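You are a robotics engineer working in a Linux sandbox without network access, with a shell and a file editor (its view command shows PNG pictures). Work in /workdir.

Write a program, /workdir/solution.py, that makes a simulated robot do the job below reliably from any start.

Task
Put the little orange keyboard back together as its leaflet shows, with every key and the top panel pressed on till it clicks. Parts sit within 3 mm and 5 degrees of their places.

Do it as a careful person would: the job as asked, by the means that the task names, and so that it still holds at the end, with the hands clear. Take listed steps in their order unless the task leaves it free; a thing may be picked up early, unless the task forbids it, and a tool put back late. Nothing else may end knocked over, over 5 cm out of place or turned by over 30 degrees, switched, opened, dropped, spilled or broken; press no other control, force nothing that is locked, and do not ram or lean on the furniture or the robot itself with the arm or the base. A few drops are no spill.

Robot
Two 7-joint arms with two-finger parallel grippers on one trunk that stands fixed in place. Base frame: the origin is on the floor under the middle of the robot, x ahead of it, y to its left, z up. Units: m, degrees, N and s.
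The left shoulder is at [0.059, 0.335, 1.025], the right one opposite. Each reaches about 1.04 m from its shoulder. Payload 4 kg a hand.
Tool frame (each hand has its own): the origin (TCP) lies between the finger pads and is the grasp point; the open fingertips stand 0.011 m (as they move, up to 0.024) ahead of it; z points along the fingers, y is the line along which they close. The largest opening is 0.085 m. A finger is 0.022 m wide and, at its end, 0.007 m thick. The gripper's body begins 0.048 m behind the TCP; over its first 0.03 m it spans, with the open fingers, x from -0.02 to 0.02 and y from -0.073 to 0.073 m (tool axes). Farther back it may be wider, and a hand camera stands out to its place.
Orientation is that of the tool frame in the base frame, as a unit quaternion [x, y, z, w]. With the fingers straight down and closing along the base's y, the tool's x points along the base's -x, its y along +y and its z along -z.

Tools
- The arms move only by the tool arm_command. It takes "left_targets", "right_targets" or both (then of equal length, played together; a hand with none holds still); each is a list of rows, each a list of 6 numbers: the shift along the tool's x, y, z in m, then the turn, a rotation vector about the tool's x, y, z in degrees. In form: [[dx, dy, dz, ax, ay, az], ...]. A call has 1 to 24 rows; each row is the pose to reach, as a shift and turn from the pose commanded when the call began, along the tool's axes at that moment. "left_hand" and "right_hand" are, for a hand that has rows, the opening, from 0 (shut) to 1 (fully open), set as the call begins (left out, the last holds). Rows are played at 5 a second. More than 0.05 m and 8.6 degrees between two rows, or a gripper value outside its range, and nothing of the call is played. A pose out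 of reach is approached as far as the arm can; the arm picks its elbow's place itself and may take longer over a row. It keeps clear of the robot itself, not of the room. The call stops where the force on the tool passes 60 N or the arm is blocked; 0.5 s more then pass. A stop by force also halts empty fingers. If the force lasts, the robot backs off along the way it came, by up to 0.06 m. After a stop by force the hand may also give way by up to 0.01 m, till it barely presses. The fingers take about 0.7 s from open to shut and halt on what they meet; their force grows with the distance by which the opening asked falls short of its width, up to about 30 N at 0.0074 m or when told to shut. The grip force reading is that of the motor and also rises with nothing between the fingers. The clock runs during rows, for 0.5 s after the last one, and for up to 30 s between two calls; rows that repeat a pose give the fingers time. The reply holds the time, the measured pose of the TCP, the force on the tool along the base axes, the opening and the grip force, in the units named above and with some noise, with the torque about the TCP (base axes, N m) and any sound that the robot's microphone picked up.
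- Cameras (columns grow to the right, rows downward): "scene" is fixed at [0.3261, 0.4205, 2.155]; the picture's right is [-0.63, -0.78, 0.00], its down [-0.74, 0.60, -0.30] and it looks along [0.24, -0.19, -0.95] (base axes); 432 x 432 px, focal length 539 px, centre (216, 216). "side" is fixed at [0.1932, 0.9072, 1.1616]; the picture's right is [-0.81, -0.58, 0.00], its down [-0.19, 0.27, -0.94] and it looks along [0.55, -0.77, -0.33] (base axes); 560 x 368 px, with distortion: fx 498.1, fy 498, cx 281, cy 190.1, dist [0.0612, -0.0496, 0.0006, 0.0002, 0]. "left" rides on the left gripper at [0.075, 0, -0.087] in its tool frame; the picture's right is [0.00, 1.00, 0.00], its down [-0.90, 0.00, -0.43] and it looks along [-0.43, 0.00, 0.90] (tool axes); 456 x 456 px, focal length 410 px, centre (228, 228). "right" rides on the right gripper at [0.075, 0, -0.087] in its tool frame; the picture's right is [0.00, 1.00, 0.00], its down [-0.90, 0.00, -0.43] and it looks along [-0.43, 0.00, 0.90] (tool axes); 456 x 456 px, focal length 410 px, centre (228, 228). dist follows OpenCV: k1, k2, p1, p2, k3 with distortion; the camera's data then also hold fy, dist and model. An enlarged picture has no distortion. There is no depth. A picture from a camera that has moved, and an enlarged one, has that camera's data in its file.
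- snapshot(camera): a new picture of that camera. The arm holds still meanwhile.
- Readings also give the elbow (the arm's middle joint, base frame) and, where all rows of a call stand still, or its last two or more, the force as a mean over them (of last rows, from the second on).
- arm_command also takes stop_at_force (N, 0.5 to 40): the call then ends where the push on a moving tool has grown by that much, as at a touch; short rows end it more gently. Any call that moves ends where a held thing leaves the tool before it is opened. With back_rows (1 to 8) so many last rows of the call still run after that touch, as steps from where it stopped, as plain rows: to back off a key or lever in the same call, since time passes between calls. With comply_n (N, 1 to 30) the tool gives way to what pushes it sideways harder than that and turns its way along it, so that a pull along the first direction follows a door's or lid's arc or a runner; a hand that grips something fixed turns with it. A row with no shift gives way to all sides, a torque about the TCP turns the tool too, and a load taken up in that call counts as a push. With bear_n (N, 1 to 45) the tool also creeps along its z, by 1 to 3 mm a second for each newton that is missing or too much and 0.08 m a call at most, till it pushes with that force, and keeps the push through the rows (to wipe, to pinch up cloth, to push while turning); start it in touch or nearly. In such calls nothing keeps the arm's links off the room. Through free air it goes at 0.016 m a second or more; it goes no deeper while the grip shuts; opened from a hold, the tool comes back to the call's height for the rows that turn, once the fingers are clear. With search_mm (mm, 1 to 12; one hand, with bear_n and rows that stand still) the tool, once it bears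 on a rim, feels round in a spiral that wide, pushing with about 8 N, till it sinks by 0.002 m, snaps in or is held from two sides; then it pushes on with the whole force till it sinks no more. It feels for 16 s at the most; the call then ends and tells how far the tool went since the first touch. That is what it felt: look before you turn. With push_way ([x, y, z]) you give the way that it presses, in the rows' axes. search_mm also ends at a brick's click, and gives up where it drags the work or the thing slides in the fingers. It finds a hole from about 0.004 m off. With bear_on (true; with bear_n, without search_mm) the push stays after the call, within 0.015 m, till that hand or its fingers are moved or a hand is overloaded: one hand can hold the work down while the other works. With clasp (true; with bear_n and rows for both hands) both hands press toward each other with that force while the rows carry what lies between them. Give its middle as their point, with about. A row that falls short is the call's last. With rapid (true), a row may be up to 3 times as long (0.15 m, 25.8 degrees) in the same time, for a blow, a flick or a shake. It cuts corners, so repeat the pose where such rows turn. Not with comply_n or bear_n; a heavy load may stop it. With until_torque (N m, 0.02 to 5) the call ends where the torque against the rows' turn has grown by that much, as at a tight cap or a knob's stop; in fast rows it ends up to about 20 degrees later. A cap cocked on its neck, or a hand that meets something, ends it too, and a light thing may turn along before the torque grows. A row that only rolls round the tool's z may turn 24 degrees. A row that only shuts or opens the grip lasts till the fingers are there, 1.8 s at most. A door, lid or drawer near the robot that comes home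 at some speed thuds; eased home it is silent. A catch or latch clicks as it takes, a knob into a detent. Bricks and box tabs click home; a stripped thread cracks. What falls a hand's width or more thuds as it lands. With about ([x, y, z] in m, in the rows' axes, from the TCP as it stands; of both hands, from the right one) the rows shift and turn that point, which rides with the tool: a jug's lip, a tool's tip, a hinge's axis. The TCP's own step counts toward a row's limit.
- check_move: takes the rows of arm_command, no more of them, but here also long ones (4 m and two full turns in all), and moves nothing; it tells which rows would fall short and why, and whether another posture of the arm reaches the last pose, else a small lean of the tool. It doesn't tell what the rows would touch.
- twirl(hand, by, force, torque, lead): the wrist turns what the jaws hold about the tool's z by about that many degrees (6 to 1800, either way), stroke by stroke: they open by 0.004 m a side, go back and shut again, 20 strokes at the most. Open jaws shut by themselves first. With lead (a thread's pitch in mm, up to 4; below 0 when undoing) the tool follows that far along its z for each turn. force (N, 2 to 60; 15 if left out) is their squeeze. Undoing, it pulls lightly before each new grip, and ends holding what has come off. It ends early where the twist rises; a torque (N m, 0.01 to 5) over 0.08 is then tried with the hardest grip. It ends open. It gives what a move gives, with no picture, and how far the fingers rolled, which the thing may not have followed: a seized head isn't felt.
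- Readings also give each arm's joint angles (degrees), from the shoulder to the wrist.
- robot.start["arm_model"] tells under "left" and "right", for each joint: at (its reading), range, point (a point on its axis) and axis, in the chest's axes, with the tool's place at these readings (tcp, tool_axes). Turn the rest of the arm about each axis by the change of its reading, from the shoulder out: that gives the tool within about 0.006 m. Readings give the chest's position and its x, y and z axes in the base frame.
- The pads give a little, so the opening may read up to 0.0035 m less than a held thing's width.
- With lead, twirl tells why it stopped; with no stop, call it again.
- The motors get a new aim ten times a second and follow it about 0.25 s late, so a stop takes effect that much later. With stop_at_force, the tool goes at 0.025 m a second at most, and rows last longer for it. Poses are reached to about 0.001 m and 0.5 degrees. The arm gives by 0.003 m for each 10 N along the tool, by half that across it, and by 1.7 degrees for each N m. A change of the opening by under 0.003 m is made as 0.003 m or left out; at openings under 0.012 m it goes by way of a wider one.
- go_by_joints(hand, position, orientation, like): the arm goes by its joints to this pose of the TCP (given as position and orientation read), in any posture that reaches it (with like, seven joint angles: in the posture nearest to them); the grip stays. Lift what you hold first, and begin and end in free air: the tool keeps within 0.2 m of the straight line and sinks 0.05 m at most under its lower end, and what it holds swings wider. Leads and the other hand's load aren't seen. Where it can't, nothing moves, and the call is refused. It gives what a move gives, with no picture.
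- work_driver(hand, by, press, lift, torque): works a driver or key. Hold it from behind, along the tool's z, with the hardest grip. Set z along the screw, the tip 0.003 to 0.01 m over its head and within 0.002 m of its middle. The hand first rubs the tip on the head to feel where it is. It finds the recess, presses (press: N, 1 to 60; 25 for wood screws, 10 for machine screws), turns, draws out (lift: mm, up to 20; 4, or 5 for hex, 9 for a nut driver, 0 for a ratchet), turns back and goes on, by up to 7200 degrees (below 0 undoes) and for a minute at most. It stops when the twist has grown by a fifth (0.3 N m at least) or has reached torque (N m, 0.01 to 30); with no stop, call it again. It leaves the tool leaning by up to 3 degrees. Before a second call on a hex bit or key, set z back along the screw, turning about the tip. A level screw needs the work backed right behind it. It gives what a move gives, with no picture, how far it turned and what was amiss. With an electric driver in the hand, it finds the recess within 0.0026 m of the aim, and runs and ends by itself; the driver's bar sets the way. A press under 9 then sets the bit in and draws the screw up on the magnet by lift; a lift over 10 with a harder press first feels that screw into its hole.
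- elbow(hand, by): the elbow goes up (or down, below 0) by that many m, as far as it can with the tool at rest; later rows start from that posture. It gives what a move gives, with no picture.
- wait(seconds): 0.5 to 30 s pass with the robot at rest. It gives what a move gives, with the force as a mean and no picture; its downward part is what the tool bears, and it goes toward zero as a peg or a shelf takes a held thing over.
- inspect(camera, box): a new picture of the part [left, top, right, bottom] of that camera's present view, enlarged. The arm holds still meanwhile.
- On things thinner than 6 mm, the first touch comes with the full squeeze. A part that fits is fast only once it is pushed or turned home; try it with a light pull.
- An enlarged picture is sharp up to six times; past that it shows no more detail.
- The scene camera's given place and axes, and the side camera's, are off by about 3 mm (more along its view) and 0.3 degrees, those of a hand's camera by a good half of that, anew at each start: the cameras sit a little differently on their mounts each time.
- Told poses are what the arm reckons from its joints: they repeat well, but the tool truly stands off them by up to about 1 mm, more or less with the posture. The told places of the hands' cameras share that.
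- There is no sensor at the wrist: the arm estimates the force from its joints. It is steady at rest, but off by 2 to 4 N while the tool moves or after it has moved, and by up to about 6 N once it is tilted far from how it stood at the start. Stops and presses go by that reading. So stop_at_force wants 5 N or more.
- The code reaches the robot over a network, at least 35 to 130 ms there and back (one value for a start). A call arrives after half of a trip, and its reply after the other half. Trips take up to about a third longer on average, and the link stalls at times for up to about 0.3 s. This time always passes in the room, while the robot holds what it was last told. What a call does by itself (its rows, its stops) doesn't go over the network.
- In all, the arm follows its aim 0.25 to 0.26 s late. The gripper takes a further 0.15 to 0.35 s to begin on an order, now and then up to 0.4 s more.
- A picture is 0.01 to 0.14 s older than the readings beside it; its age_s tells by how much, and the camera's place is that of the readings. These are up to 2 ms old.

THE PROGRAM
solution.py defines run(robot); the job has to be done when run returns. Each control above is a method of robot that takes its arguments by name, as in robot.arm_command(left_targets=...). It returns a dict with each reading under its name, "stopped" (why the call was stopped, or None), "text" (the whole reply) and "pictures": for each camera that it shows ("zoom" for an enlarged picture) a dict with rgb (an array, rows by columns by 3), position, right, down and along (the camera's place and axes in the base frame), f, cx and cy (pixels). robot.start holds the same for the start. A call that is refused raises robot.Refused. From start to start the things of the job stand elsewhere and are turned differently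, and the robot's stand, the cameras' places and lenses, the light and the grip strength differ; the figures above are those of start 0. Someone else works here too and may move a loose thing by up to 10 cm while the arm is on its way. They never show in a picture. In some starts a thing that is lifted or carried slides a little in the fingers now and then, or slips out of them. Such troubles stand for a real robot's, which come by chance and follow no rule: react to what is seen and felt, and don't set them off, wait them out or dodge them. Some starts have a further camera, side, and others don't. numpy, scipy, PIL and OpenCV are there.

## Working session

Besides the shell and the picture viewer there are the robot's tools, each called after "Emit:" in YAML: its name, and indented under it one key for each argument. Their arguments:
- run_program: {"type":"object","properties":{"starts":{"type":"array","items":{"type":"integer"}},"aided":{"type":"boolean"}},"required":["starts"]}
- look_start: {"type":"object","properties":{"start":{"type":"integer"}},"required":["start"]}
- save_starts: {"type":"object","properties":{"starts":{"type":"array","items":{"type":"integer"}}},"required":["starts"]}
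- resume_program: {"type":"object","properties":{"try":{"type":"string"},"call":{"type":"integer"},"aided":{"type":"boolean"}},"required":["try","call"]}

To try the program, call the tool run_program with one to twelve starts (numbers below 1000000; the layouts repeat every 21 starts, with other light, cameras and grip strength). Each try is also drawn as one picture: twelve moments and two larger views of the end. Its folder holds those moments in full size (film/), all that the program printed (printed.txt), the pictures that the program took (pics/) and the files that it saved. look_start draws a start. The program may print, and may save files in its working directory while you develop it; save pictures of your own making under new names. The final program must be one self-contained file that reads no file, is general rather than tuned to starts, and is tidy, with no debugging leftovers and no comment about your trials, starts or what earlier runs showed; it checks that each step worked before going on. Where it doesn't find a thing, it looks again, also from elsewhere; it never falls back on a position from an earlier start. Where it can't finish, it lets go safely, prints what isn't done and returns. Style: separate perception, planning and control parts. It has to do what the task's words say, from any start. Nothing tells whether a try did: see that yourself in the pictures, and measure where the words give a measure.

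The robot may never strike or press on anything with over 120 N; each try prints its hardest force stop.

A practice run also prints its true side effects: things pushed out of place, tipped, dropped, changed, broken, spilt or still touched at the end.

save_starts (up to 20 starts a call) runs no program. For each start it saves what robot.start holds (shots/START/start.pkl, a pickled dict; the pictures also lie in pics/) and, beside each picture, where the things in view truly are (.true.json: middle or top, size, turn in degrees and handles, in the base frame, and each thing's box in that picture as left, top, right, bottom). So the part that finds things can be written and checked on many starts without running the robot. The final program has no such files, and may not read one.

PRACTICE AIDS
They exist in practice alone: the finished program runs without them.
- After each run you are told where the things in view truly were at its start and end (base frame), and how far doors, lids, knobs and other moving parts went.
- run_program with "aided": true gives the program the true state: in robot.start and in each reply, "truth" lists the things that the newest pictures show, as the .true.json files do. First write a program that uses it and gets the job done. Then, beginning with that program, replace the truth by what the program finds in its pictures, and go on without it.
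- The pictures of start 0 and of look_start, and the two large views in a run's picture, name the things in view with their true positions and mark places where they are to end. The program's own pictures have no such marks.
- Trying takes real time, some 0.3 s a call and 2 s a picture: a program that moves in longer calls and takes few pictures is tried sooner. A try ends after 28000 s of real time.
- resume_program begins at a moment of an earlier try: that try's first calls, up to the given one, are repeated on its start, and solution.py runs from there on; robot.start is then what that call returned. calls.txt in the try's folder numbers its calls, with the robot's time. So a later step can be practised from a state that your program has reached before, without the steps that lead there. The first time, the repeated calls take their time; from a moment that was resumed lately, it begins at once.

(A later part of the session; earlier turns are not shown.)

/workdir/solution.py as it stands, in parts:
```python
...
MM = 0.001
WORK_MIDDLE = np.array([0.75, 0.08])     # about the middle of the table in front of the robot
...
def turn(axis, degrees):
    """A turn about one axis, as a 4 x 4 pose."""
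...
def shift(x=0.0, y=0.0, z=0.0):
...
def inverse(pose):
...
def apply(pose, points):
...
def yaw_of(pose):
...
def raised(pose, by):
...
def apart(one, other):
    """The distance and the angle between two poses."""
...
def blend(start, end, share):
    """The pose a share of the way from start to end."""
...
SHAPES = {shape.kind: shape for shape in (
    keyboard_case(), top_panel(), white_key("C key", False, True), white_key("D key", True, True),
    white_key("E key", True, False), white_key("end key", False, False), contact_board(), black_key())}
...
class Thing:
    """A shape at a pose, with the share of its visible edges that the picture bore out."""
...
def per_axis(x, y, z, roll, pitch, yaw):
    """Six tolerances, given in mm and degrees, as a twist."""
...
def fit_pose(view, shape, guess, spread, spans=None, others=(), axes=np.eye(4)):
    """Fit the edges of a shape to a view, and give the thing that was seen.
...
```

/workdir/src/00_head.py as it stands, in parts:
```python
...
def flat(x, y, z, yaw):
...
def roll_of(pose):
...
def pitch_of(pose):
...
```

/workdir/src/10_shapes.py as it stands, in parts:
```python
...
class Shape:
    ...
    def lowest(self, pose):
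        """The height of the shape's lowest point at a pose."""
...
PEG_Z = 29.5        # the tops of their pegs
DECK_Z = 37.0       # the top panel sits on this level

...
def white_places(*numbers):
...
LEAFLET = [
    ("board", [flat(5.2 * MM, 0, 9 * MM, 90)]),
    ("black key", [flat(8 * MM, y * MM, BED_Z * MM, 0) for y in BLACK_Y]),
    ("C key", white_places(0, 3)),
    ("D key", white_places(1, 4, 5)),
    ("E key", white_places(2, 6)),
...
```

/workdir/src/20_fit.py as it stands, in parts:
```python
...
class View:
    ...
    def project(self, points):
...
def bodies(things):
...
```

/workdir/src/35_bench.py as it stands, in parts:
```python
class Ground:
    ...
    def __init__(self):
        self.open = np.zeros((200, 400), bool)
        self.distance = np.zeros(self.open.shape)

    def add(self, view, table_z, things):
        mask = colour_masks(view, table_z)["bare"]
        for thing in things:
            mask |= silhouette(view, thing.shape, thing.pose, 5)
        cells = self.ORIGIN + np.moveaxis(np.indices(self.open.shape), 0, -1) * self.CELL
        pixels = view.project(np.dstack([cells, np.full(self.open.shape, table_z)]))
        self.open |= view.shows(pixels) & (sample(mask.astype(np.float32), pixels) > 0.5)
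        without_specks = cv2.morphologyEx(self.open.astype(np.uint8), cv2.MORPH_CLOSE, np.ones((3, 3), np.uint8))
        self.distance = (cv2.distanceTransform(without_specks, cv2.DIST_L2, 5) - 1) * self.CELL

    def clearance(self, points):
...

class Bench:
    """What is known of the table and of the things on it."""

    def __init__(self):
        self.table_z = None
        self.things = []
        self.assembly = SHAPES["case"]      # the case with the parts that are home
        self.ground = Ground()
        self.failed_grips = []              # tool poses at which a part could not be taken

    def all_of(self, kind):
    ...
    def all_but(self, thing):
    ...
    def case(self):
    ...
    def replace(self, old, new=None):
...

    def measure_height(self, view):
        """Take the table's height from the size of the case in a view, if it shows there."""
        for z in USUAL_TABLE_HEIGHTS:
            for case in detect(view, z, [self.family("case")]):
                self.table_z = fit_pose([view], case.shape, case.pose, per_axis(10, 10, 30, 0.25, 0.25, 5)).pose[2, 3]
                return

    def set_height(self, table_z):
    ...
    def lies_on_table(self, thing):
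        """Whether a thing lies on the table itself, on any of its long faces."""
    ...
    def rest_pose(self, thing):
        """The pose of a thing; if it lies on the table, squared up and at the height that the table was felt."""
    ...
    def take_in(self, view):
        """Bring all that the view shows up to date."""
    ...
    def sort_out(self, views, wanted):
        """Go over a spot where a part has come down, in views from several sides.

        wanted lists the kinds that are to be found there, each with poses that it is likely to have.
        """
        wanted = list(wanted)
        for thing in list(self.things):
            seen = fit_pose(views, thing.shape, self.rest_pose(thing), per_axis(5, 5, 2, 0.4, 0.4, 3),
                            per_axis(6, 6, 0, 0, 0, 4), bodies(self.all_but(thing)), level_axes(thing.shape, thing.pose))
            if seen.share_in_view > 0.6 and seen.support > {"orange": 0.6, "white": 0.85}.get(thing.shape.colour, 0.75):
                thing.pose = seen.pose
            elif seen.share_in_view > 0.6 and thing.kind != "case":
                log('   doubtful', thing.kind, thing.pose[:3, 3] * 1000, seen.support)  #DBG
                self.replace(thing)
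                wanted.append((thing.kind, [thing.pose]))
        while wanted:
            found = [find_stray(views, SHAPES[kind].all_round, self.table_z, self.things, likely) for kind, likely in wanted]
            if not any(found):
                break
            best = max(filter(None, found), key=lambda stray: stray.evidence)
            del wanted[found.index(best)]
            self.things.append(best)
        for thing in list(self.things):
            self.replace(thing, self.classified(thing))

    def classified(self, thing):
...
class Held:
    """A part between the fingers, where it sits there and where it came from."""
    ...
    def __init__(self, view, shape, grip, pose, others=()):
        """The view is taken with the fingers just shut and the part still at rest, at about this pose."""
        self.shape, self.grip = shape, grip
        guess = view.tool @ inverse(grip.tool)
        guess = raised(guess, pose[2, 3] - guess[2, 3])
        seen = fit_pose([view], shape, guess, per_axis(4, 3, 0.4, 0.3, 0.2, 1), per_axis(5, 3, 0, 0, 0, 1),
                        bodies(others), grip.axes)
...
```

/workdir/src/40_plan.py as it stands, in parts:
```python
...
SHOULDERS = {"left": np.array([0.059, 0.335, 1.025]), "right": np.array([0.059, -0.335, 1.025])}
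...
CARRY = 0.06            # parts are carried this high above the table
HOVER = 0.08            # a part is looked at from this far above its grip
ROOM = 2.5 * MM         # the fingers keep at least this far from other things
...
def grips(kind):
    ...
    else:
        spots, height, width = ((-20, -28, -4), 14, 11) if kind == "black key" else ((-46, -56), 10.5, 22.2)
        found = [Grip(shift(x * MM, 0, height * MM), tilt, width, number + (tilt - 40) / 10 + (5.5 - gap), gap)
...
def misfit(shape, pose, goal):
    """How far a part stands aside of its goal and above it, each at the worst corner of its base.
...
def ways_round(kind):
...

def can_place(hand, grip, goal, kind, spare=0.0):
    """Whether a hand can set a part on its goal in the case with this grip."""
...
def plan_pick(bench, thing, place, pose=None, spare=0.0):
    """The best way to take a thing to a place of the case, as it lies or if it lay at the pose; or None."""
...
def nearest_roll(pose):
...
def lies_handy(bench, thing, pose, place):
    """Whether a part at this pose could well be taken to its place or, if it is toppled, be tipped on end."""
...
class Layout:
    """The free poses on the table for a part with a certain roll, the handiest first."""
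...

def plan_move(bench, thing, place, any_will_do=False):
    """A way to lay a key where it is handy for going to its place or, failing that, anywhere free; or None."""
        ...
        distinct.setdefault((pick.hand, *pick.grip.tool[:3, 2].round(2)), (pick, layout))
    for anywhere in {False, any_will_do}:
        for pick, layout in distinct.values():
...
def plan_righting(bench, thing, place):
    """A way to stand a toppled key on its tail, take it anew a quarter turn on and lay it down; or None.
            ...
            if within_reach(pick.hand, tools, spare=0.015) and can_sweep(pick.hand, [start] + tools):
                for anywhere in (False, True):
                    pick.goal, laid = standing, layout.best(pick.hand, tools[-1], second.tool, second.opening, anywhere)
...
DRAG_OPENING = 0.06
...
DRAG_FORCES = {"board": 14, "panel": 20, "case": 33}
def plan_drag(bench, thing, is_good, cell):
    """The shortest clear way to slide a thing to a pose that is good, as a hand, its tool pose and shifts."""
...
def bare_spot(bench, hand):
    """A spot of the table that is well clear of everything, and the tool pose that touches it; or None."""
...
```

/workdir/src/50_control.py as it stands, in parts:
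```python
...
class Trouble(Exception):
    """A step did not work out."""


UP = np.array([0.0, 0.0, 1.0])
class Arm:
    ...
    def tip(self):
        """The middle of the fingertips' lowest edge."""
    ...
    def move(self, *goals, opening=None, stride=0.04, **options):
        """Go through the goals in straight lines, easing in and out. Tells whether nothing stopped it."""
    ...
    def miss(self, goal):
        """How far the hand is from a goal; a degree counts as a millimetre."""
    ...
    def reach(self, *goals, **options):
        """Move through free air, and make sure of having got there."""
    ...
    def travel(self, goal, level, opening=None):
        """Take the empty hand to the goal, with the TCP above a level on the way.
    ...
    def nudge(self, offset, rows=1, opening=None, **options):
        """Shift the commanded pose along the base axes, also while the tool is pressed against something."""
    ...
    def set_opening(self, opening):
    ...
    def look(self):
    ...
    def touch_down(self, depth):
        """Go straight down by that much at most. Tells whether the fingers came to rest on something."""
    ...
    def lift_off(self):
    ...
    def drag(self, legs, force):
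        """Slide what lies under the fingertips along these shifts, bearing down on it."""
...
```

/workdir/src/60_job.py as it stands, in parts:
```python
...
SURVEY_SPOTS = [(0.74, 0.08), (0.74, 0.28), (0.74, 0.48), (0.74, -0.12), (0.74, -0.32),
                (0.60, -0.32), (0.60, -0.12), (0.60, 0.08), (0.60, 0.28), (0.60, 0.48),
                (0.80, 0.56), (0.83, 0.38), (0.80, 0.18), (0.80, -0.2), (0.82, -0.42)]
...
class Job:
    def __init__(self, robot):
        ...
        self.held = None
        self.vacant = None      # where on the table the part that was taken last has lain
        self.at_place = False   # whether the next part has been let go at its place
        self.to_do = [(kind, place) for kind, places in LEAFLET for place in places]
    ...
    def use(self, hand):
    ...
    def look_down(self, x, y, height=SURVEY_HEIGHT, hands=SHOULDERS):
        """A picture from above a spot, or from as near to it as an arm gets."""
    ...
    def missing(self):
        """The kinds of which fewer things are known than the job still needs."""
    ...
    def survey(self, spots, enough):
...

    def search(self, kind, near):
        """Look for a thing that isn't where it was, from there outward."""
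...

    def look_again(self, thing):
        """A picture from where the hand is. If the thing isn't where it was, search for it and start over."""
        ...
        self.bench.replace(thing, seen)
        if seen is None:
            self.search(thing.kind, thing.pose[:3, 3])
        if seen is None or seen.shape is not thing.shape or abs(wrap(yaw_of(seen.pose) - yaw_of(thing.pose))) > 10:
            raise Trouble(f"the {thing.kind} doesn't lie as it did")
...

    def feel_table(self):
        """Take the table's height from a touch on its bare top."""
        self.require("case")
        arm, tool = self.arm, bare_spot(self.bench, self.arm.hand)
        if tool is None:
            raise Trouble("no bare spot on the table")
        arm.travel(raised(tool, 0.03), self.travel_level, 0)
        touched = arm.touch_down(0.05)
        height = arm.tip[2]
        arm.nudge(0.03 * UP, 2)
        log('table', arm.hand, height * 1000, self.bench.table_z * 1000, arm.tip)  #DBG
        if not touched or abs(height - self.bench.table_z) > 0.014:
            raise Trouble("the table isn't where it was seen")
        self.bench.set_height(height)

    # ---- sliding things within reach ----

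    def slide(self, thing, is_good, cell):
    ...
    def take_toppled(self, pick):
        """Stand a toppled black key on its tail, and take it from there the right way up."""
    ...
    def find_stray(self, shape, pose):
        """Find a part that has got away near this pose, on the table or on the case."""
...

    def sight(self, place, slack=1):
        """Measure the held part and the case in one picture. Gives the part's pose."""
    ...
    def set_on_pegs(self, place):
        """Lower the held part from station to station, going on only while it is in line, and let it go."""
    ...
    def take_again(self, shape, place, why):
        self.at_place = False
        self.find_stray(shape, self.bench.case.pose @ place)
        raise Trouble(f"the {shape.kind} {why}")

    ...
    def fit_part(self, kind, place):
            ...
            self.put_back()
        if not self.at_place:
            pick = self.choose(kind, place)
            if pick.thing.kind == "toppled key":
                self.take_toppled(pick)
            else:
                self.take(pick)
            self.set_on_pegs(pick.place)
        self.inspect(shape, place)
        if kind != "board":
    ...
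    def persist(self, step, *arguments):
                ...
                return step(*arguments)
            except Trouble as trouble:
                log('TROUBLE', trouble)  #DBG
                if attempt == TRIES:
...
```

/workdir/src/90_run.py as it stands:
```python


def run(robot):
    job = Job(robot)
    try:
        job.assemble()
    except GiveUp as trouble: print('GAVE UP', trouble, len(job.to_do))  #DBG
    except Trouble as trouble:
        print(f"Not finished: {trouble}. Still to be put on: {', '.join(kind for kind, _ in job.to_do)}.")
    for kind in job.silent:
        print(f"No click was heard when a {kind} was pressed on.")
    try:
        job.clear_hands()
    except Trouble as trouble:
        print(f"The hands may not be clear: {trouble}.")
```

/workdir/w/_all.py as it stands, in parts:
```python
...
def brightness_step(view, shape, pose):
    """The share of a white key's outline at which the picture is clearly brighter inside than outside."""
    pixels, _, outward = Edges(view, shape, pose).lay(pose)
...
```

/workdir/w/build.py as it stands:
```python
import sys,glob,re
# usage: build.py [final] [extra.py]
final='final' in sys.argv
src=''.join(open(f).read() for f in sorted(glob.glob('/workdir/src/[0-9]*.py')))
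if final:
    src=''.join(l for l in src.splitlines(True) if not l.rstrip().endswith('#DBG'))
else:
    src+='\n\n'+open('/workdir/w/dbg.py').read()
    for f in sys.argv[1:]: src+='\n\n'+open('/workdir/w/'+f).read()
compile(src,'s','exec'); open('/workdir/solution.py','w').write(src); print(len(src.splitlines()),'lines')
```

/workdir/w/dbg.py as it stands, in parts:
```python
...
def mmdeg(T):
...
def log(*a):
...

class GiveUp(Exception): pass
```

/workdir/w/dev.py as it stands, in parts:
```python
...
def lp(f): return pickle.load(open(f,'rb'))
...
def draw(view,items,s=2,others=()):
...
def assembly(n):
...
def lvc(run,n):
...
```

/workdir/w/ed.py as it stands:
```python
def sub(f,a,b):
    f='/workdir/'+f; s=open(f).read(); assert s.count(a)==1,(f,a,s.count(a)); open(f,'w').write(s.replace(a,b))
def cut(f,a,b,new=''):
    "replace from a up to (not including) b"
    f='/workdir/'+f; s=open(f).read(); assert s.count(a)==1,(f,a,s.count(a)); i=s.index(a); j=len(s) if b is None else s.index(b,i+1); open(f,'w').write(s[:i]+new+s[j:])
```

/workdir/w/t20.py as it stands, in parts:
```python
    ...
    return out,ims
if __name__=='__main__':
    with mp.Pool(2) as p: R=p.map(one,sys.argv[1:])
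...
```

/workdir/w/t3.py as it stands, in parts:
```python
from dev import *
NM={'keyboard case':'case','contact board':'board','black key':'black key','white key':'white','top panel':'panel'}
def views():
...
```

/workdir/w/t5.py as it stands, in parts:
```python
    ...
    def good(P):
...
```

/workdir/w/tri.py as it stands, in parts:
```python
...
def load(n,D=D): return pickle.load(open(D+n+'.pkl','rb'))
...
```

```bash
cd /workdir; cat > /tmp/e.py <<'EOF'
import sys; sys.path.insert(0,'/workdir/w')
from ed import *
f='src/35_bench.py'
sub(f,"""        self.open = np.zeros((200, 400), bool)
        self.distance = np.zeros(self.open.shape)
""","""        self.open = np.zeros((200, 400), bool)
""")
cut(f,"        without_specks = cv2.morphologyEx","\n\nclass Bench",'''
    def room(self, points, things=()):
        """How far each point is from whatever isn't bare table; of the job's things, only the given ones count."""
        free = cv2.morphologyEx(self.open.astype(np.uint8), cv2.MORPH_CLOSE, np.ones((3, 3), np.uint8))
        for thing in things:
            corners = (thing.shape.corners(thing.pose)[:, :2] - self.ORIGIN)[:, ::-1] / self.CELL
            cv2.fillConvexPoly(free, cv2.convexHull(corners.round().astype(np.int32)), 0)
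        distance = (cv2.distanceTransform(free, cv2.DIST_L2, 5) - 1) * self.CELL
        cells = ((points[..., :2] - self.ORIGIN) / self.CELL).round().astype(int).clip(0, np.array(free.shape) - 1)
        return distance[cells[..., 0], cells[..., 1]]
''')
sub(f,"        self.shape, self.grip = shape, grip\n","        self.shape, self.grip = SHAPES[shape.kind], grip\n")
sub(f,"""            best = max(filter(None, found), key=lambda stray: stray.evidence)
            del wanted[found.index(best)]
            self.things.append(best)
""","""            best = max(filter(None, found), key=lambda stray: stray.evidence)
            kind, likely = wanted.pop(found.index(best))
            if kind == "end key" and best.pose[2, 2] > -0.5 and best.pose[:3, 0] @ [*likely, np.eye(4)][0][:3, 0] < 0:
                best.pose = best.pose @ turn("z", 180)      # its ends look alike but from below
            self.things.append(best)
""")

f='src/50_control.py'
sub(f,'''    """A step did not work out."""
''','''    """A step did not work out, and may be tried again."""


class Lost(Exception):
    """A thing is nowhere to be seen."""
''')
f='src/90_run.py'
sub(f,"""    except GiveUp as trouble: print('GAVE UP', trouble, len(job.to_do))  #DBG
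    except Trouble as trouble:
        print(f"Not""","""    except (Trouble, Lost) as trouble:
        print(f"Not""")
sub(f,"""    except Trouble as trouble:
        print(f"The hands""","""    except (Trouble, Lost) as trouble:
        print(f"The hands""")
sub('w/dbg.py',"\nclass GiveUp(Exception): pass\n","")

f='src/60_job.py'
sub(f,"        self.vacant = None      # where on the table the part that was taken last has lain\n","")
cut(f,"    def search(self, kind, near):","    def look_again",'''    def look_round(self, kind, spot, likely=()):
        """Look from three sides for a part that may lie anyhow near a spot; likely are poses that it may have."""
        self.require("case")
        x, y = spot[0], np.clip(spot[1], -0.45, 0.6)
        hand = self.arm.hand if y * self.arm.chain.side > -0.08 else "left" if y > 0 else "right"
        views = [self.look_down(x - back, y + aside, 0.3, [hand]) for back, aside in ((0, 0), (0.03, 0.07), (0.03, -0.07))]
        self.bench.sort_out(views, [(kind, likely)] * (kind in self.missing()))
        log('round', [view.n for view in views], kind, spot * 1000, self.missing(), [(t.kind, t.pose[:3, 3] * 1000, np.array([yaw_of(t.pose), pitch_of(t.pose), roll_of(t.pose)])) for t in self.bench.things if isinstance(t, Stray)])  #DBG

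    def search(self, kind, near):
        """Look for a thing that isn't where it was, from there outward: first as things lie on a table, then anyhow."""
        spots = [near[:2] - (0.03, 0)] + sorted(np.array(SURVEY_SPOTS), key=lambda spot: np.linalg.norm(spot - near[:2]))
        self.survey(spots, lambda: kind not in self.missing())
        for spot in spots * (kind != "case"):
            if kind in self.missing():
                self.look_round(kind, spot)
        if kind in self.missing():
            raise Lost(f"a {kind} is nowhere to be seen")

    def recover(self, kind, pose):
        """Find a part that has left the fingers at about this pose, and whatever it has knocked."""
        self.look_round(kind, pose[:3, 3], [pose])
        for kind in dict.fromkeys(self.missing()):
            self.search(kind, pose[:3, 3])

    def require(self, kind):
        """Make sure that a thing of this kind is known."""
        if not self.bench.all_of(kind):
            self.search(kind, WORK_MIDDLE)

''')
sub(f,"""        if seen is None:
            self.search(thing.kind, thing.pose[:3, 3])
""","""        if seen is None and isinstance(thing, Stray):
            self.recover(thing.kind, thing.pose)
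        elif seen is None:
            self.search(thing.kind, thing.pose[:3, 3])
""")
cut(f,"    def feel_table(self):","    # ---- sliding",'''    def feel_table(self):
        """Take the table's height from a touch on its bare top."""
        self.require("case")
        arm, found = self.arm, bare_spot(self.bench, self.arm.hand)
        if found is None:
            raise Trouble("no bare spot on the table")
        spot, tool = found
        arm.travel(raised(tool, 0.03), self.travel_level, 0)
        touched, height = arm.touch_down(0.05), arm.tip[2]
        arm.nudge(0.03 * UP, 2)
        log('table', arm.hand, height * 1000, self.bench.table_z * 1000, arm.tip)  #DBG
        self.bench.take_in(self.look_down(*spot[:2], 0.36))
        if not touched or abs(height - self.bench.table_z) > 0.014 or self.bench.ground.room(spot, self.bench.things) < 0.01:
            raise Trouble("the fingers didn't touch the bare table")
        self.bench.set_height(height)

''')
cut(f,"    # ---- sliding","    def sight(",'''    # ---- taking and carrying ----

    def take(self, pick):
        arm, grip, thing = self.use(pick.hand), pick.grip, pick.thing
        log('take', thing.kind, thing.pose[:3, 3] * 1000, yaw_of(thing.pose), pick.hand, 'cost', grip.cost, 'skew', grip.skew, grip.axes[:3, 3] * 1000, 'room', pick.room * 1000)  #DBG
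        arm.travel(pick.tool(self.bench.rest_pose(thing), HOVER), self.travel_level, grip.opening)
        thing = self.look_again(thing)
        pose = self.bench.rest_pose(thing)
        tool = pick.tool(pose)
        arm.reach(pick.tool(pose, 0.03))
        around = arm.move(tool, stop_at_force=8) and (arm.miss(tool) < MM or arm.move(tool, stop_at_force=8))
        if around and not isinstance(thing, Stray):
            view = arm.look()
            seen = fit_pose([view], thing.shape, pose, per_axis(3, 3, 1, 0.4, 0.4, 1), per_axis(3, 3, 0, 0, 0, 1))
            log('   between', view.n, mmdeg(inverse(tool) @ arm.pose), mmdeg(inverse(pose) @ seen.pose), seen.support)  #DBG
            around = seen.support > 0.65
        if not around:
            self.bench.failed_grips.append(tool)
            arm.reach(pick.tool(pose, HOVER))
            self.look_again(thing)
            raise Trouble(f"the {thing.kind} didn't come between the fingers")
        self.bench.replace(thing)
        self.grip(thing.shape, grip, pose)

    def grip(self, shape, grip, pose):
        """Shut the fingers on a part that rests between them at about this pose."""
        self.arm.set_opening(0)
        self.held = Held(self.arm.look(), shape, grip, pose, self.bench.things)
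        if abs(self.arm.opening - grip.width) > 2.5 * MM or self.held.support < 0.6 and shape in SHAPES.values():
            self.bench.failed_grips.append(self.arm.pose)
            self.let_go(grip.opening)
            self.recover(shape.kind, pose)
            raise Trouble(f"the grip on the {shape.kind} failed")

    def let_go(self, opening):
        self.arm.set_opening(opening)
        self.held = None
        self.arm.move(raised(self.arm.pose, 0.03))

    def move_held(self, *poses, **options):
        """Move the held part through these poses, and make sure that it is still held."""
        arm, held, start = self.arm, self.held, self.arm.pose
        arrived = arm.move(*(pose @ inverse(held.in_hand) for pose in poses), **options)
        if arm.opening < held.grip.width - 3 * MM:
            self.held, last = None, blend(arm.pose, start, 0.05 / max(apart(arm.pose, start)[0], 0.05)) @ held.in_hand
            log('   !! slip', held.shape.kind, last[:3, 3] * 1000, 'from', held.origin[:3, 3] * 1000)  #DBG
            self.recover(held.shape.kind, last)
            raise Trouble(f"the {held.shape.kind} left the fingers")
        return arrived

    def carry(self, goal):
        """Lift the held part and bring it over the goal, turning it only once it is under way."""
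        poses = self.arm.pose @ self.held.in_hand, goal
        level = self.bench.table_z + CARRY + max(pose[2, 3] - self.held.shape.lowest(pose) for pose in poses)
        start, end = (raised(pose, max(level - pose[2, 3], 0.02 * (pose is not goal))) for pose in poses)
        self.move_held(start, stride=0.02)
        halfway = [shift(*(end - start)[:3, 3] / 2) @ start] if apart(start, end)[1] > 30 else []
        if not self.move_held(*halfway, end, stride=0.03):
            raise Trouble(f"the {self.arm.hand} arm was stopped on its way")

    def set_down(self, pose):
        """Bring the held part to a pose on the table."""
        self.carry(pose)
        self.move_held(raised(pose, 0.015))
        for height in (0.006, -0.5 * MM):
            self.move_held(raised(pose, height), stop_at_force=6)

    def lay_down(self, pose):
        held = self.held
        self.set_down(pose)
        self.let_go(held.grip.opening)
        self.recover(held.shape.kind, pose)

    def put_back(self):
        """Lay the held part down where it has lain or, if that wasn't flat on the table, on a free spot."""
        held, pose = self.held, None
        thing = Thing(held.shape, held.origin)
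        if not self.bench.lies_on_table(thing):
            layout = Layout(self.bench, thing, nearest_roll(inverse(held.grip.axes)), None)
            pose = layout.best(self.arm.hand, self.arm.pose, inverse(held.in_hand), held.grip.opening, any_will_do=True)
        self.lay_down(held.origin if pose is None else pose)

    # ---- making a part lie handy ----

    def slide(self, thing, is_good, cell):
        """Slide a thing over the table to a pose that is good. Tells whether there was a way to do so."""
        plan = plan_drag(self.bench, thing, is_good, cell) if self.bench.lies_on_table(thing) else None
        if plan is None:
            return False
        hand, tool, legs = plan
        log('drag', thing.kind, hand, np.array(legs) * 1000)  #DBG
        arm, from_thing = self.use(hand), inverse(self.bench.rest_pose(thing)) @ tool
        arm.travel(raised(tool, 0.13), self.travel_level, DRAG_OPENING)
        thing = self.look_again(thing)
        tool = self.bench.rest_pose(thing) @ from_thing
        arm.reach(raised(tool, 0.02))
        if arm.touch_down(0.03) and arm.miss(tool) < 4 * MM:
            start = arm.pose
            arm.drag(legs, DRAG_FORCES[thing.kind])
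            thing.pose = shift(*(arm.pose - start)[:2, 3]) @ thing.pose
        arm.lift_off()
        self.bench.take_in(self.look_down(*thing.pose[:2, 3], 0.36))
        return True

    def move_key(self, key):
        """Lay a key somewhere else. Tells whether there was a way to do so."""
        pick = plan_move(self.bench, key, next(place for kind, place in self.to_do if kind == key.kind))
        if pick:
            log('   !! moving', key.kind, pick.goal[:3, 3] * 1000, yaw_of(pick.goal), roll_of(pick.goal))  #DBG
            self.take(pick)
            self.lay_down(pick.goal)
        return pick is not None

    def turn_key_over(self, key, place):
        """Stand a toppled key on its tail, take it anew a quarter turn on and lay it down, if there is a way to."""
        plan = plan_righting(self.bench, key, place) if nearest_roll(key.pose) else None
        if plan is None:
            return False
        pick, second, laid = plan
        log('   !! righting', key.kind, pick.goal[:3, 3] * 1000, laid[:3, 3] * 1000, yaw_of(laid), roll_of(laid))  #DBG
        self.take(pick)
        arm, shape, standing = self.arm, key.shape, pick.goal
        self.set_down(standing)
        log('   stood', mmdeg(inverse(standing) @ arm.pose @ self.held.in_hand), arm.force)  #DBG
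        if np.any(np.greater(apart(arm.pose @ self.held.in_hand, standing), (4 * MM, 3))):
            raise Trouble(f"the {key.kind} can't be stood on its tail")
        arm.set_opening(0.06)
        self.held = None
        arm.reach(standing @ second.tool)
        view = arm.look()
        seen = fit_pose([view], shape, standing, per_axis(1, 3, 3, 4, 1, 1), per_axis(2, 4, 3, 4, 0, 0))
        log('   standing', view.n, mmdeg(inverse(standing) @ seen.pose), seen.support)  #DBG
        if seen.support < 0.6:
            arm.reach(raised(arm.pose, HOVER))
            self.recover(key.kind, standing)
            raise Trouble(f"the {key.kind} didn't stay on its tail")
        arm.reach(seen.pose @ second.tool)
        self.grip(shape, second, seen.pose)
        self.lay_down(laid)
        return True

    def make_room(self, thing):
        """Move away something that lies close by a thing. Tells whether there was a way to do so."""
        points = apply(thing.pose, thing.shape.points)
        for other in sorted(self.bench.all_but(thing), key=lambda other: clearance(points, [other])):
            if clearance(points, [other]) > 0.015:
                break
            if self.move_key(other) if other.shape.is_key else self.bench.lies_on_table(thing) and self.slide(
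                    other, lambda pose: clearance(points, [Thing(other.shape, pose)]) > 0.018, 8 * MM):
                return True
        return False

    def make_handy(self, thing, place):
        """Do something about a part that can't be taken to its place as it lies, if anything can be done."""
        if thing.shape.is_key:
            return self.turn_key_over(thing, place) or self.move_key(thing) or self.make_room(thing)
        return self.slide(thing, lambda pose: lies_handy(self.bench, thing, pose, place), 0.02) or self.make_room(thing)

    def bring_case_within_reach(self, kind, place):
        """See to it that a hand can set a part of this kind on its place; if it can be, one on the part's side."""
        def is_good(case, spare=0.005):
            return any(can_place(hand, grip, case @ place @ way, kind, spare)
                       for hand in hands for grip in grips(kind) for way in ways_round(kind))

        near = [hand for hand in SHOULDERS
                if any(abs(thing.pose[1, 3] - SHOULDERS[hand][1]) < 0.42 for thing in self.bench.all_of(kind))]
        for hands in (near, near, SHOULDERS, SHOULDERS):
            self.require("case")
            if is_good(self.bench.case.pose, 0):
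                return
            self.slide(self.bench.case, is_good, 8 * MM)
        raise Trouble(f"the {kind}'s place is out of reach")

    def choose(self, kind, place):
        """Plan the taking of a part of this kind; one that lies on other things goes first."""
        for _ in range(5):
            self.require(kind)
            self.bring_case_within_reach(kind, place)
            goal, things = self.bench.case.pose @ place, self.bench.all_of(kind)
            things = [thing for thing in things if not self.bench.lies_on_table(thing)] or things
            picks = filter(None, [plan_pick(self.bench, thing, place) for thing in things])
            best = max(picks, default=None, key=lambda pick: pick.merit - 15 * np.linalg.norm((pick.thing.pose - goal)[:2, 3]))
            if best and best.room > (0.5 * ROOM if SHAPES[kind].is_key else ROOM):
                return best
            if not any(self.make_handy(thing, place) for thing in things):
                break
        if best is None or best.room < -ROOM:
            for thing in things:
                self.look_round(kind, thing.pose[:3, 3])
            raise Trouble(f"no {kind} can be taken")
        return best

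    # ---- setting it on its pegs ----

''')
sub(f,"        self.find_stray(shape, self.bench.case.pose @ place)\n","        self.recover(shape.kind, self.bench.case.pose @ place)\n")
sub(f,"""        if not self.at_place:
            pick = self.choose(kind, place)
            if pick.thing.kind == "toppled key":
                self.take_toppled(pick)
            else:
                self.take(pick)
            self.set_on_pegs(pick.place)
""","""        self.at_place = self.at_place or self.bench.strike_off(kind, place)
        if not self.at_place:
            pick = self.choose(kind, place)
            self.take(pick)
            self.set_on_pegs(pick.goal)
""")

f='src/35_bench.py'
sub(f,"    def measure_height(self, view):",'''    def strike_off(self, kind, place):
        """Take a part that has come to lie at its place off the loose things. Tells whether there was one."""
        for thing, way in itertools.product(self.all_of(kind) if self.case else (), ways_round(kind)):
            aside, above = misfit(thing.shape, thing.pose, self.case.pose @ place @ way)
            if aside < 1.5 * MM and above < 3 * MM:
                self.replace(thing)
                return True
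        return False

    def measure_height(self, view):''')
f='src/40_plan.py'
sub(f,"def plan_move(bench, thing, place, any_will_do=False):","def plan_move(bench, thing, place):")
sub(f,"    for anywhere in {False, any_will_do}:","    for anywhere in (False, True):")
EOF
python3 /tmp/e.py && python3 w/build.py && python3 -m pyflakes solution.py 2>&1 | head -20
```

```text
2148 lines
python3.13: No module named pyflakes
```

```bash
cd /workdir; cat > /tmp/e.py <<'EOF'
import sys; sys.path.insert(0,'/workdir/w')
from ed import *
f='src/35_bench.py'
cut(f,"    def strike_off(","    def measure_height(")
f='src/40_plan.py'
sub(f,"def can_place(hand,",'''def lies_at_place(bench, thing, place):
    """Whether a loose part has come to lie at a place of the case, ready to be pressed home."""
    return any(np.all(np.less(misfit(thing.shape, thing.pose, bench.case.pose @ place @ way), (1.5 * MM, 3 * MM)))
               for way in ways_round(thing.kind))


def can_place(hand,''')
f='src/60_job.py'
sub(f,"""        self.at_place = self.at_place or self.bench.strike_off(kind, place)
""","""        self.require("case")
        for thing in self.bench.all_of(kind):
            if not self.at_place and lies_at_place(self.bench, thing, place):
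                self.bench.replace(thing)
                self.at_place = True
""")
sub(f,"""        if kind in self.missing():
            raise Lost(f"a {kind} is nowhere to be seen")
""","")
sub(f,"""            self.search(kind, WORK_MIDDLE)

""","""            self.search(kind, WORK_MIDDLE)
        if not self.bench.all_of(kind):
            raise Lost(f"no {kind} is to be seen")

""")
EOF
python3 /tmp/e.py && python3 w/build.py
cat > w/t5.py <<'EOF'
from dev import *
NM={'keyboard case':'case','contact board':'board','black key':'black key','white key':'end key','top panel':'panel'}
def bench_of(s):
    T=json.load(open(f'/workdir/shots/{s}/pics/000_scene.true.json'))['things']
    b=Bench(); b.table_z=0.74
    for x in T:
        k=NM[x['name']]; b.things.append(Thing(SHAPES[k],flat(*x['centre'][:2],0.74,x['yaw']+(180 if k=='board' else 90))))
    b.ground.open[40:]=True
    return b
def near(b,kind): return [h for h in SHOULDERS if any(abs(t.pose[1,3]-SHOULDERS[h][1])<0.42 for t in b.all_of(kind))]
def reach(b,kind,pl,hands,out):
    good=lambda c,sp=0.005: any(can_place(h,g,c@pl@w,kind,sp) for h in hands for g in grips(kind) for w in ways_round(kind))
    if not good(b.case.pose,0):
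        d=plan_drag(b,b.case,good,0.008); out+=['CASE',kind,d and (np.array(d[2])[:,:2]*1000).round().tolist()]
        if d: b.case.pose=shift(*sum(d[2]))@b.case.pose
if __name__=='__main__':
  for s in range(20):
    b=bench_of(s); t0=time.time(); out=[s,len(b.things),'case',b.case.pose[:2,3],round(yaw_of(b.case.pose))]
    th=[t for t in b.things if t.kind=='board'][0]; reach(b,'board',LEAFLET[0][1][0],near(b,'board'),out); p=plan_pick(b,th,LEAFLET[0][1][0])
    out+=['board',th.pose[:2,3],p and (p.hand,p.grip.skew,float(p.grip.axes[0,3]),round(float(p.room*1000),1))]
    b.replace(th); R=[]
    for t in b.things:
        if 'key' in t.kind:
            ps=[plan_pick(b,t,pl) for pl in (LEAFLET[1][1][::4] if t.kind=='black key' else white_places(0,7))]
            R.append(min(p.room if p else -1 for p in ps)*1000)
    out+=['keys',np.sort(R)[:3]]
    b.things=[t for t in b.things if 'key' not in t.kind]; pl=LEAFLET[-1][1][0]
    reach(b,'panel',pl,near(b,'panel'),out)
    th=[t for t in b.things if t.kind=='panel'][0]
    d=plan_drag(b,th,lambda P:lies_handy(b,th,P,pl),0.02); out+=['panel',plan_pick(b,th,pl) is not None,d and (d[0],(np.array(d[2])[:,:2]*1000).round().tolist())]
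    print(*out,'%.1fs'%(time.time()-t0))
EOF
cd w; OMP_NUM_THREADS=1 python3 t5.py
```

```text
2149 lines
0 16 case [0.67 0.09] 5 board [0.87 0.38] ('left', -30, -0.02, 8.1) keys [2.71 4.64 4.66] panel False ('right', [[-0.0, -20.0], [-100.0, -0.0]]) 0.4s
1 16 case [0.71 0.08] 1 board [0.83 0.37] ('left', -20, -0.038, 6.6) keys [2.03 5.08 5.11] CASE panel [[-24.0, 0.0]] panel False ('right', [[-60.0, 40.0]]) 0.3s
2 16 case [0.7  0.09] 3 board [0.86 0.37] ('left', -20, -0.02, 7.8) keys [4.09 5.19 5.37] CASE panel [[-16.0, 0.0]] panel False ('right', [[-120.0, 0.0]]) 0.3s
3 16 case [0.7 0.1] -2 board [0.84 0.32] ('left', -25, -0.02, 7.9) keys [5.83 6.26 6.4 ] panel False ('right', [[-100.0, 20.0]]) 0.2s
4 16 case [0.69 0.08] 3 board [0.85 0.33] ('left', 25, -0.02, 7.9) keys [1.69 7.93 8.03] panel False ('right', [[-120.0, 0.0]]) 0.4s
5 16 case [0.73 0.08] -1 board [0.86 0.25] ('left', 20, -0.02, 7.8) keys [2.03 2.03 2.03] CASE panel [[-24.0, 0.0]] panel False ('right', [[-100.0, 60.0]]) 0.5s
6 16 case [0.68 0.1 ] -7 board [0.83 0.37] ('left', -25, -0.02, 7.9) keys [4.9  5.34 5.64] panel False ('right', [[-100.0, 0.0]]) 0.2s
7 16 case [0.69 0.08] -2 board [0.83 0.32] ('left', -35, -0.02, 8.3) keys [3.75 5.11 5.11] panel False ('right', [[-100.0, 0.0]]) 0.3s
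8 16 case [0.73 0.11] 1 board [0.89 0.38] ('left', 30, -0.02, 8.1) keys [2.03 2.03 5.51] CASE panel [[-48.0, 0.0]] panel False ('right', [[-120.0, 20.0]]) 0.6s
9 16 case [0.69 0.1 ] 8 board [0.85 0.36] ('left', -10, -0.02, 7.6) keys [2.03 4.09 5.13] CASE panel [[-40.0, -8.0]] panel False ('right', [[-100.0, 20.0]]) 0.4s
10 16 case [0.69 0.09] -5 board [0.87 0.3 ] ('left', 10, -0.02, 7.6) keys [2.03 4.09 4.44] panel False ('right', [[-0.0, -120.0], [-100.0, -0.0]]) 0.5s
11 16 case [0.72 0.11] -3 board [0.86 0.32] ('left', 30, -0.02, 8.1) keys [2.03 6.75 7.17] CASE panel [[-16.0, 0.0]] panel False ('right', [[-140.0, 0.0]]) 0.4s
12 16 case [0.72 0.1 ] -5 board [0.88 0.35] ('left', -40, -0.02, 8.7) keys [2.03 4.35 5.95] panel False ('right', [[-80.0, 0.0]]) 0.3s
13 16 case [0.69 0.09] -6 board [0.85 0.24] ('left', 30, -0.02, 8.1) keys [-0.63  2.03  3.89] panel False ('right', [[-100.0, 0.0]]) 0.5s
14 16 case [0.7  0.08] 0 board [0.84 0.34] ('left', -15, -0.02, 7.7) keys [-2.22  4.09  4.72] panel False ('right', [[-100.0, 0.0]]) 0.4s
15 16 case [0.67 0.09] -11 board [0.84 0.31] ('left', 20, -0.02, 7.4) keys [-1000.       5.       5.02] panel False ('right', [[-100.0, 0.0]]) 0.2s
16 16 case [0.73 0.09] 4 board [0.93 0.35] ('left', -40, -0.02, 8.7) keys [ 2.03  2.03 11.41] CASE panel [[-48.0, -16.0]] panel False ('right', [[-100.0, 0.0]]) 0.5s
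17 16 case [0.67 0.09] 4 board [0.86 0.37] ('left', -25, -0.02, 7.9) keys [4.47 5.82 5.99] panel True ('right', [[-20.0, 0.0]]) 0.1s
18 16 case [0.69 0.1 ] -6 board [0.87 0.3 ] ('left', -40, -0.02, 8.7) keys [4.85 5.05 6.36] panel False ('right', [[-140.0, 0.0]]) 0.3s
19 16 case [0.73 0.09] -11 CASE board [[-8.0, 0.0]] board [0.83 0.37] ('left', -20, -0.02, 7.8) keys [-1000.       3.14     3.14] panel False ('right', [[-120.0, 0.0]]) 0.4s
```

```bash
cd /workdir/w; cat > t20.py <<'EOF'
from dev import *
import dev, multiprocessing as mp
cv2.setNumThreads(1)
def one(run):
    out=[]; strays=[]; ims=[]
    dev.log=lambda *a: out.append(' '.join(map(str,a))) if 'doubt' in a[0] else None
    for f in sorted(glob.glob('../runs/%s/drop*.pkl'%run),key=lambda f:int(f.split('drop')[1][:-4])):
        d=lp(f); views=[lvc(run,n) for n in d['views']]
        b=Bench(); b.table_z=d['table']; b.assembly=assembly(d['done'])
        b.things=[Thing(b.assembly if k=='case' else SHAPES[k],p) for k,p in d['things']]
        for n in range(1,6): b.ground.add(lvc(run,n),b.table_z,b.things+first) if (first:=[Thing(SHAPES[k],p) for k,p in lp(sorted(glob.glob('../runs/%s/drop*.pkl'%run))[0])['things']]) else 0
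        b.things+=strays
        h=[lp('../runs/%s/v%03d.pkl'%(run,n))['hand'] for n in d['views']]; views=[v for v,x in zip(views,h) if x==max(h,key=h.count)]
        t0=time.time(); before=list(b.things); n0=len(before)
        b.sort_out(views,[(d['kind'],[d['at']])])
        for v in views: b.ground.add(v,b.table_z,b.things)
        out.append('== %s %d %s: %d -> %d things  %.1fs'%(run,d['views'][0],d['kind'],n0,len(b.things),time.time()-t0))
        s=b.things[-1]; strays=[t for t in b.things if not any(k==t.kind and apart(p,t.pose)[0]<0.01 for k,p in d['things'])]
        out.append('   %s %s ypr %s sup %.2f table %s'%(type(s).__name__,s.pose[:3,3]*1000,np.array([yaw_of(s.pose),pitch_of(s.pose),roll_of(s.pose)]),s.support,b.lies_on_table(s)))
        place=dict(LEAFLET)[s.kind][-1]; t0=time.time()
        p=plan_pick(b,s,place); out.append('   pick %s %.1fs'%(p and (p.hand,round(p.room*1000,1)),time.time()-t0)); t0=time.time()
        if nearest_roll(s.pose):
            r=plan_righting(b,s,place); out.append('   right %s %.1fs'%(r and (r[0].hand,round(r[0].room*1000,1),r[0].goal[:3,3],r[2][:3,3],round(yaw_of(r[2])),round(roll_of(r[2]))),time.time()-t0)); t0=time.time()
        m=plan_move(b,s,place); out.append('   move %s %.1fs'%(m and (m.hand,round(m.room*1000,1),m.grip.axes[:3,3]*1000,m.goal[:3,3],round(yaw_of(m.goal)),round(roll_of(m.goal))),time.time()-t0))
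        pickle.dump((b.table_z,b.ground.open,d['done'],[(type(t).__name__,t.kind,t.pose) for t in b.things]),open('bench_%s_%d.pkl'%(run,d['views'][0]),'wb'))
        im=draw(views[0],[(s.shape,s.pose)],2,bodies(b.all_but(s))); c=(views[0].project(s.pose[:3,3])*2).astype(int); c=c.clip((140,240),(912-140,912-240))
        ims.append(im[c[1]-240:c[1]+240,c[0]-140:c[0]+140])
    return out,ims
if __name__=='__main__':
    with mp.Pool(2) as p: R=p.map(one,sys.argv[1:])
    ims=[]
    for o,i in R: print('\n'.join(o)); ims+=i
    while len(ims)%6: ims.append(ims[0]*0)
    cv2.imwrite('a.png',np.vstack([np.hstack(ims[i:i+6]) for i in range(0,len(ims),6)]))
EOF
rm -f a.png; OMP_NUM_THREADS=1 timeout 560 python3 t20.py 028_start1 028_start6 028_start10 028_start12
```

```text
== 028_start1 26 black key: 13 -> 14 things  10.0s
   Stray [693.73  82.69 765.82] ypr [-20.54   1.96 -89.53] sup 0.86 table False
   pick None 0.0s
   right ('left', np.float64(3.8), array([0.57, 0.07, 0.79]), array([ 0.58, -0.08,  0.74]), 0, 0) 0.5s
   move ('left', np.float64(4.4), array([10.75,  3.25, 13.13]), array([ 0.58, -0.11,  0.75]), 0, -90) 1.5s
== 028_start1 32 black key: 13 -> 14 things  15.0s
   Stray [ 697.28 -141.86  741.2 ] ypr [ 2.33  2.09 -0.9 ] sup 0.88 table True
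   pick ('right', np.float64(0.6)) 0.1s
   move ('right', np.float64(6.6), array([-10.75,   0.  ,  20.45]), array([ 0.58, -0.12,  0.74]), 0, 0) 1.0s
== 028_start1 41 D key: 13 -> 14 things  9.5s
   Stray [711.56 -22.44 773.84] ypr [ 1.62 -6.41 -0.27] sup 0.95 table False
   pick ('right', np.float64(11.5)) 0.0s
   move ('right', np.float64(4.5), array([-15.46,   0.  ,   3.75]), array([ 0.78, -0.3 ,  0.74]), 0, 0) 3.5s
== 028_start1 47 E key: 13 -> 14 things  9.3s
   Stray [696.55 212.99 740.  ] ypr [-7.17  0.16 -0.41] sup 0.94 table True
   pick ('left', np.float64(-1.2)) 0.1s
   move ('left', np.float64(1.4), array([-46.38,   0.  ,  10.25]), array([0.76, 0.54, 0.74]), 0, 0) 2.3s
== 028_start6 39 black key: 12 -> 13 things  10.8s
   Stray [683.94  36.49 779.34] ypr [ -2.12  -6.11 -88.34] sup 0.92 table False
   pick None 0.0s
   right ('left', np.float64(15.8), array([ 0.57, -0.07,  0.79]), array([0.84, 0.  , 0.74]), 0, 0) 0.5s
   move ('left', np.float64(15.0), array([-10.75,   3.25,  13.13]), array([ 0.58, -0.19,  0.75]), 0, -90) 1.5s
== 028_start6 45 black key: 12 -> 13 things  11.8s
   Stray [ 721.74 -152.68  746.12] ypr [  1.39  -1.61 -88.  ] sup 0.91 table True
   pick None 0.0s
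   right None 0.2s
   move ('right', np.float64(2.3), array([32.25,  0.25,  8.32]), array([ 0.72, -0.31,  0.75]), 0, -90) 0.5s
== 028_start6 51 D key: 12 -> 13 things  9.4s
   Stray [687.11 198.09 773.29] ypr [-2.78 -6.6  -0.89] sup 0.88 table False
   pick ('left', np.float64(6.9)) 0.0s
   move ('left', np.float64(5.1), array([ 5.15,  0.  , 10.25]), array([0.82, 0.24, 0.74]), 0, 0) 2.6s
== 028_start6 57 E key: 12 -> 13 things  9.3s
   Stray [560.78 159.88 754.02] ypr [ -4.8  -11.96  -0.37] sup 0.95 table False
   pick ('right', np.float64(17.8)) 0.0s
   move ('right', np.float64(19.5), array([-5.15, -3.  ,  3.75]), array([0.54, 0.16, 0.74]), 90, 0) 2.5s
   doubtful D key [698.44 -74.65 741.29] 0.5706638166995118
== 028_start6 63 E key: 12 -> 13 things  59.7s
   Stray [698.38 -73.8  741.62] ypr [ 1.94 -0.26  0.55] sup 0.91 table True
   pick ('right', np.float64(-7.1)) 0.1s
   move None 1.6s
== 028_start10 34 black key: 12 -> 13 things  10.6s
   Stray [703.3  107.46 771.89] ypr [-15.84  -4.96  95.48] sup 0.93 table False
   pick None 0.0s
   right None 0.4s
   move ('left', np.float64(6.2), array([32.25, -0.25,  8.29]), array([ 0.58, -0.17,  0.74]), 0, 90) 1.5s
== 028_start10 40 black key: 12 -> 13 things  10.4s
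   Stray [676.28 -58.6  762.37] ypr [ -12.1    -0.07 -133.96] sup 0.92 table False
   pick None 0.0s
   right None 0.5s
   move None 2.4s
== 028_start10 49 E key: 12 -> 13 things  9.0s
   Stray [663.24 230.29 750.57] ypr [ -8.94   3.63 -89.58] sup 0.89 table True
   pick None 0.0s
   right ('left', np.float64(12.5), array([0.57, 0.23, 0.81]), array([0.68, 0.36, 0.74]), 0, 0) 0.1s
   move ('left', np.float64(6.1), array([-46.38,   1.  ,   8.  ]), array([0.68, 0.35, 0.75]), 0, -90) 1.6s
   doubtful D key [697.6  -75.37 739.9 ] 0.511881108155024
   doubtful black key [676.28 -58.6  762.37] 0.5394769928299367
== 028_start10 55 E key: 12 -> 13 things  105.3s
   Stray [ 706.11 -101.02  750.21] ypr [ -4.62   3.77 -89.93] sup 0.83 table True
   pick None 0.0s
   right ('right', np.float64(1.6), array([ 0.57, -0.11,  0.81]), array([ 0.84, -0.2 ,  0.74]), 0, 0) 0.1s
   move ('right', np.float64(3.2), array([-15.46,  -2.5 ,   8.  ]), array([ 0.84, -0.21,  0.75]), 0, -90) 1.4s
== 028_start12 35 black key: 13 -> 14 things  10.7s
   Stray [ 681.3  -102.57  745.82] ypr [ -2.55  -0.38 -90.2 ] sup 0.93 table True
   pick None 0.0s
   right None 0.2s
   move None 0.6s
== 028_start12 41 C key: 13 -> 14 things  8.5s
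   Stray [694.73 -10.32 771.55] ypr [-4.54 -6.53  0.61] sup 0.94 table False
   pick ('right', np.float64(8.2)) 0.0s
   move ('right', np.float64(4.4), array([-15.46,   3.  ,   3.75]), array([ 0.78, -0.44,  0.74]), 0, 0) 2.9s
   doubtful C key [694.73 -10.32 771.55] 0.4092116313826726
== 028_start12 47 D key: 13 -> 14 things  30.9s
   Stray [696.41 -18.3  749.45] ypr [-8.31  3.37 89.22] sup 0.91 table True
   pick None 0.0s
   right None 0.2s
   move None 3.2s
```

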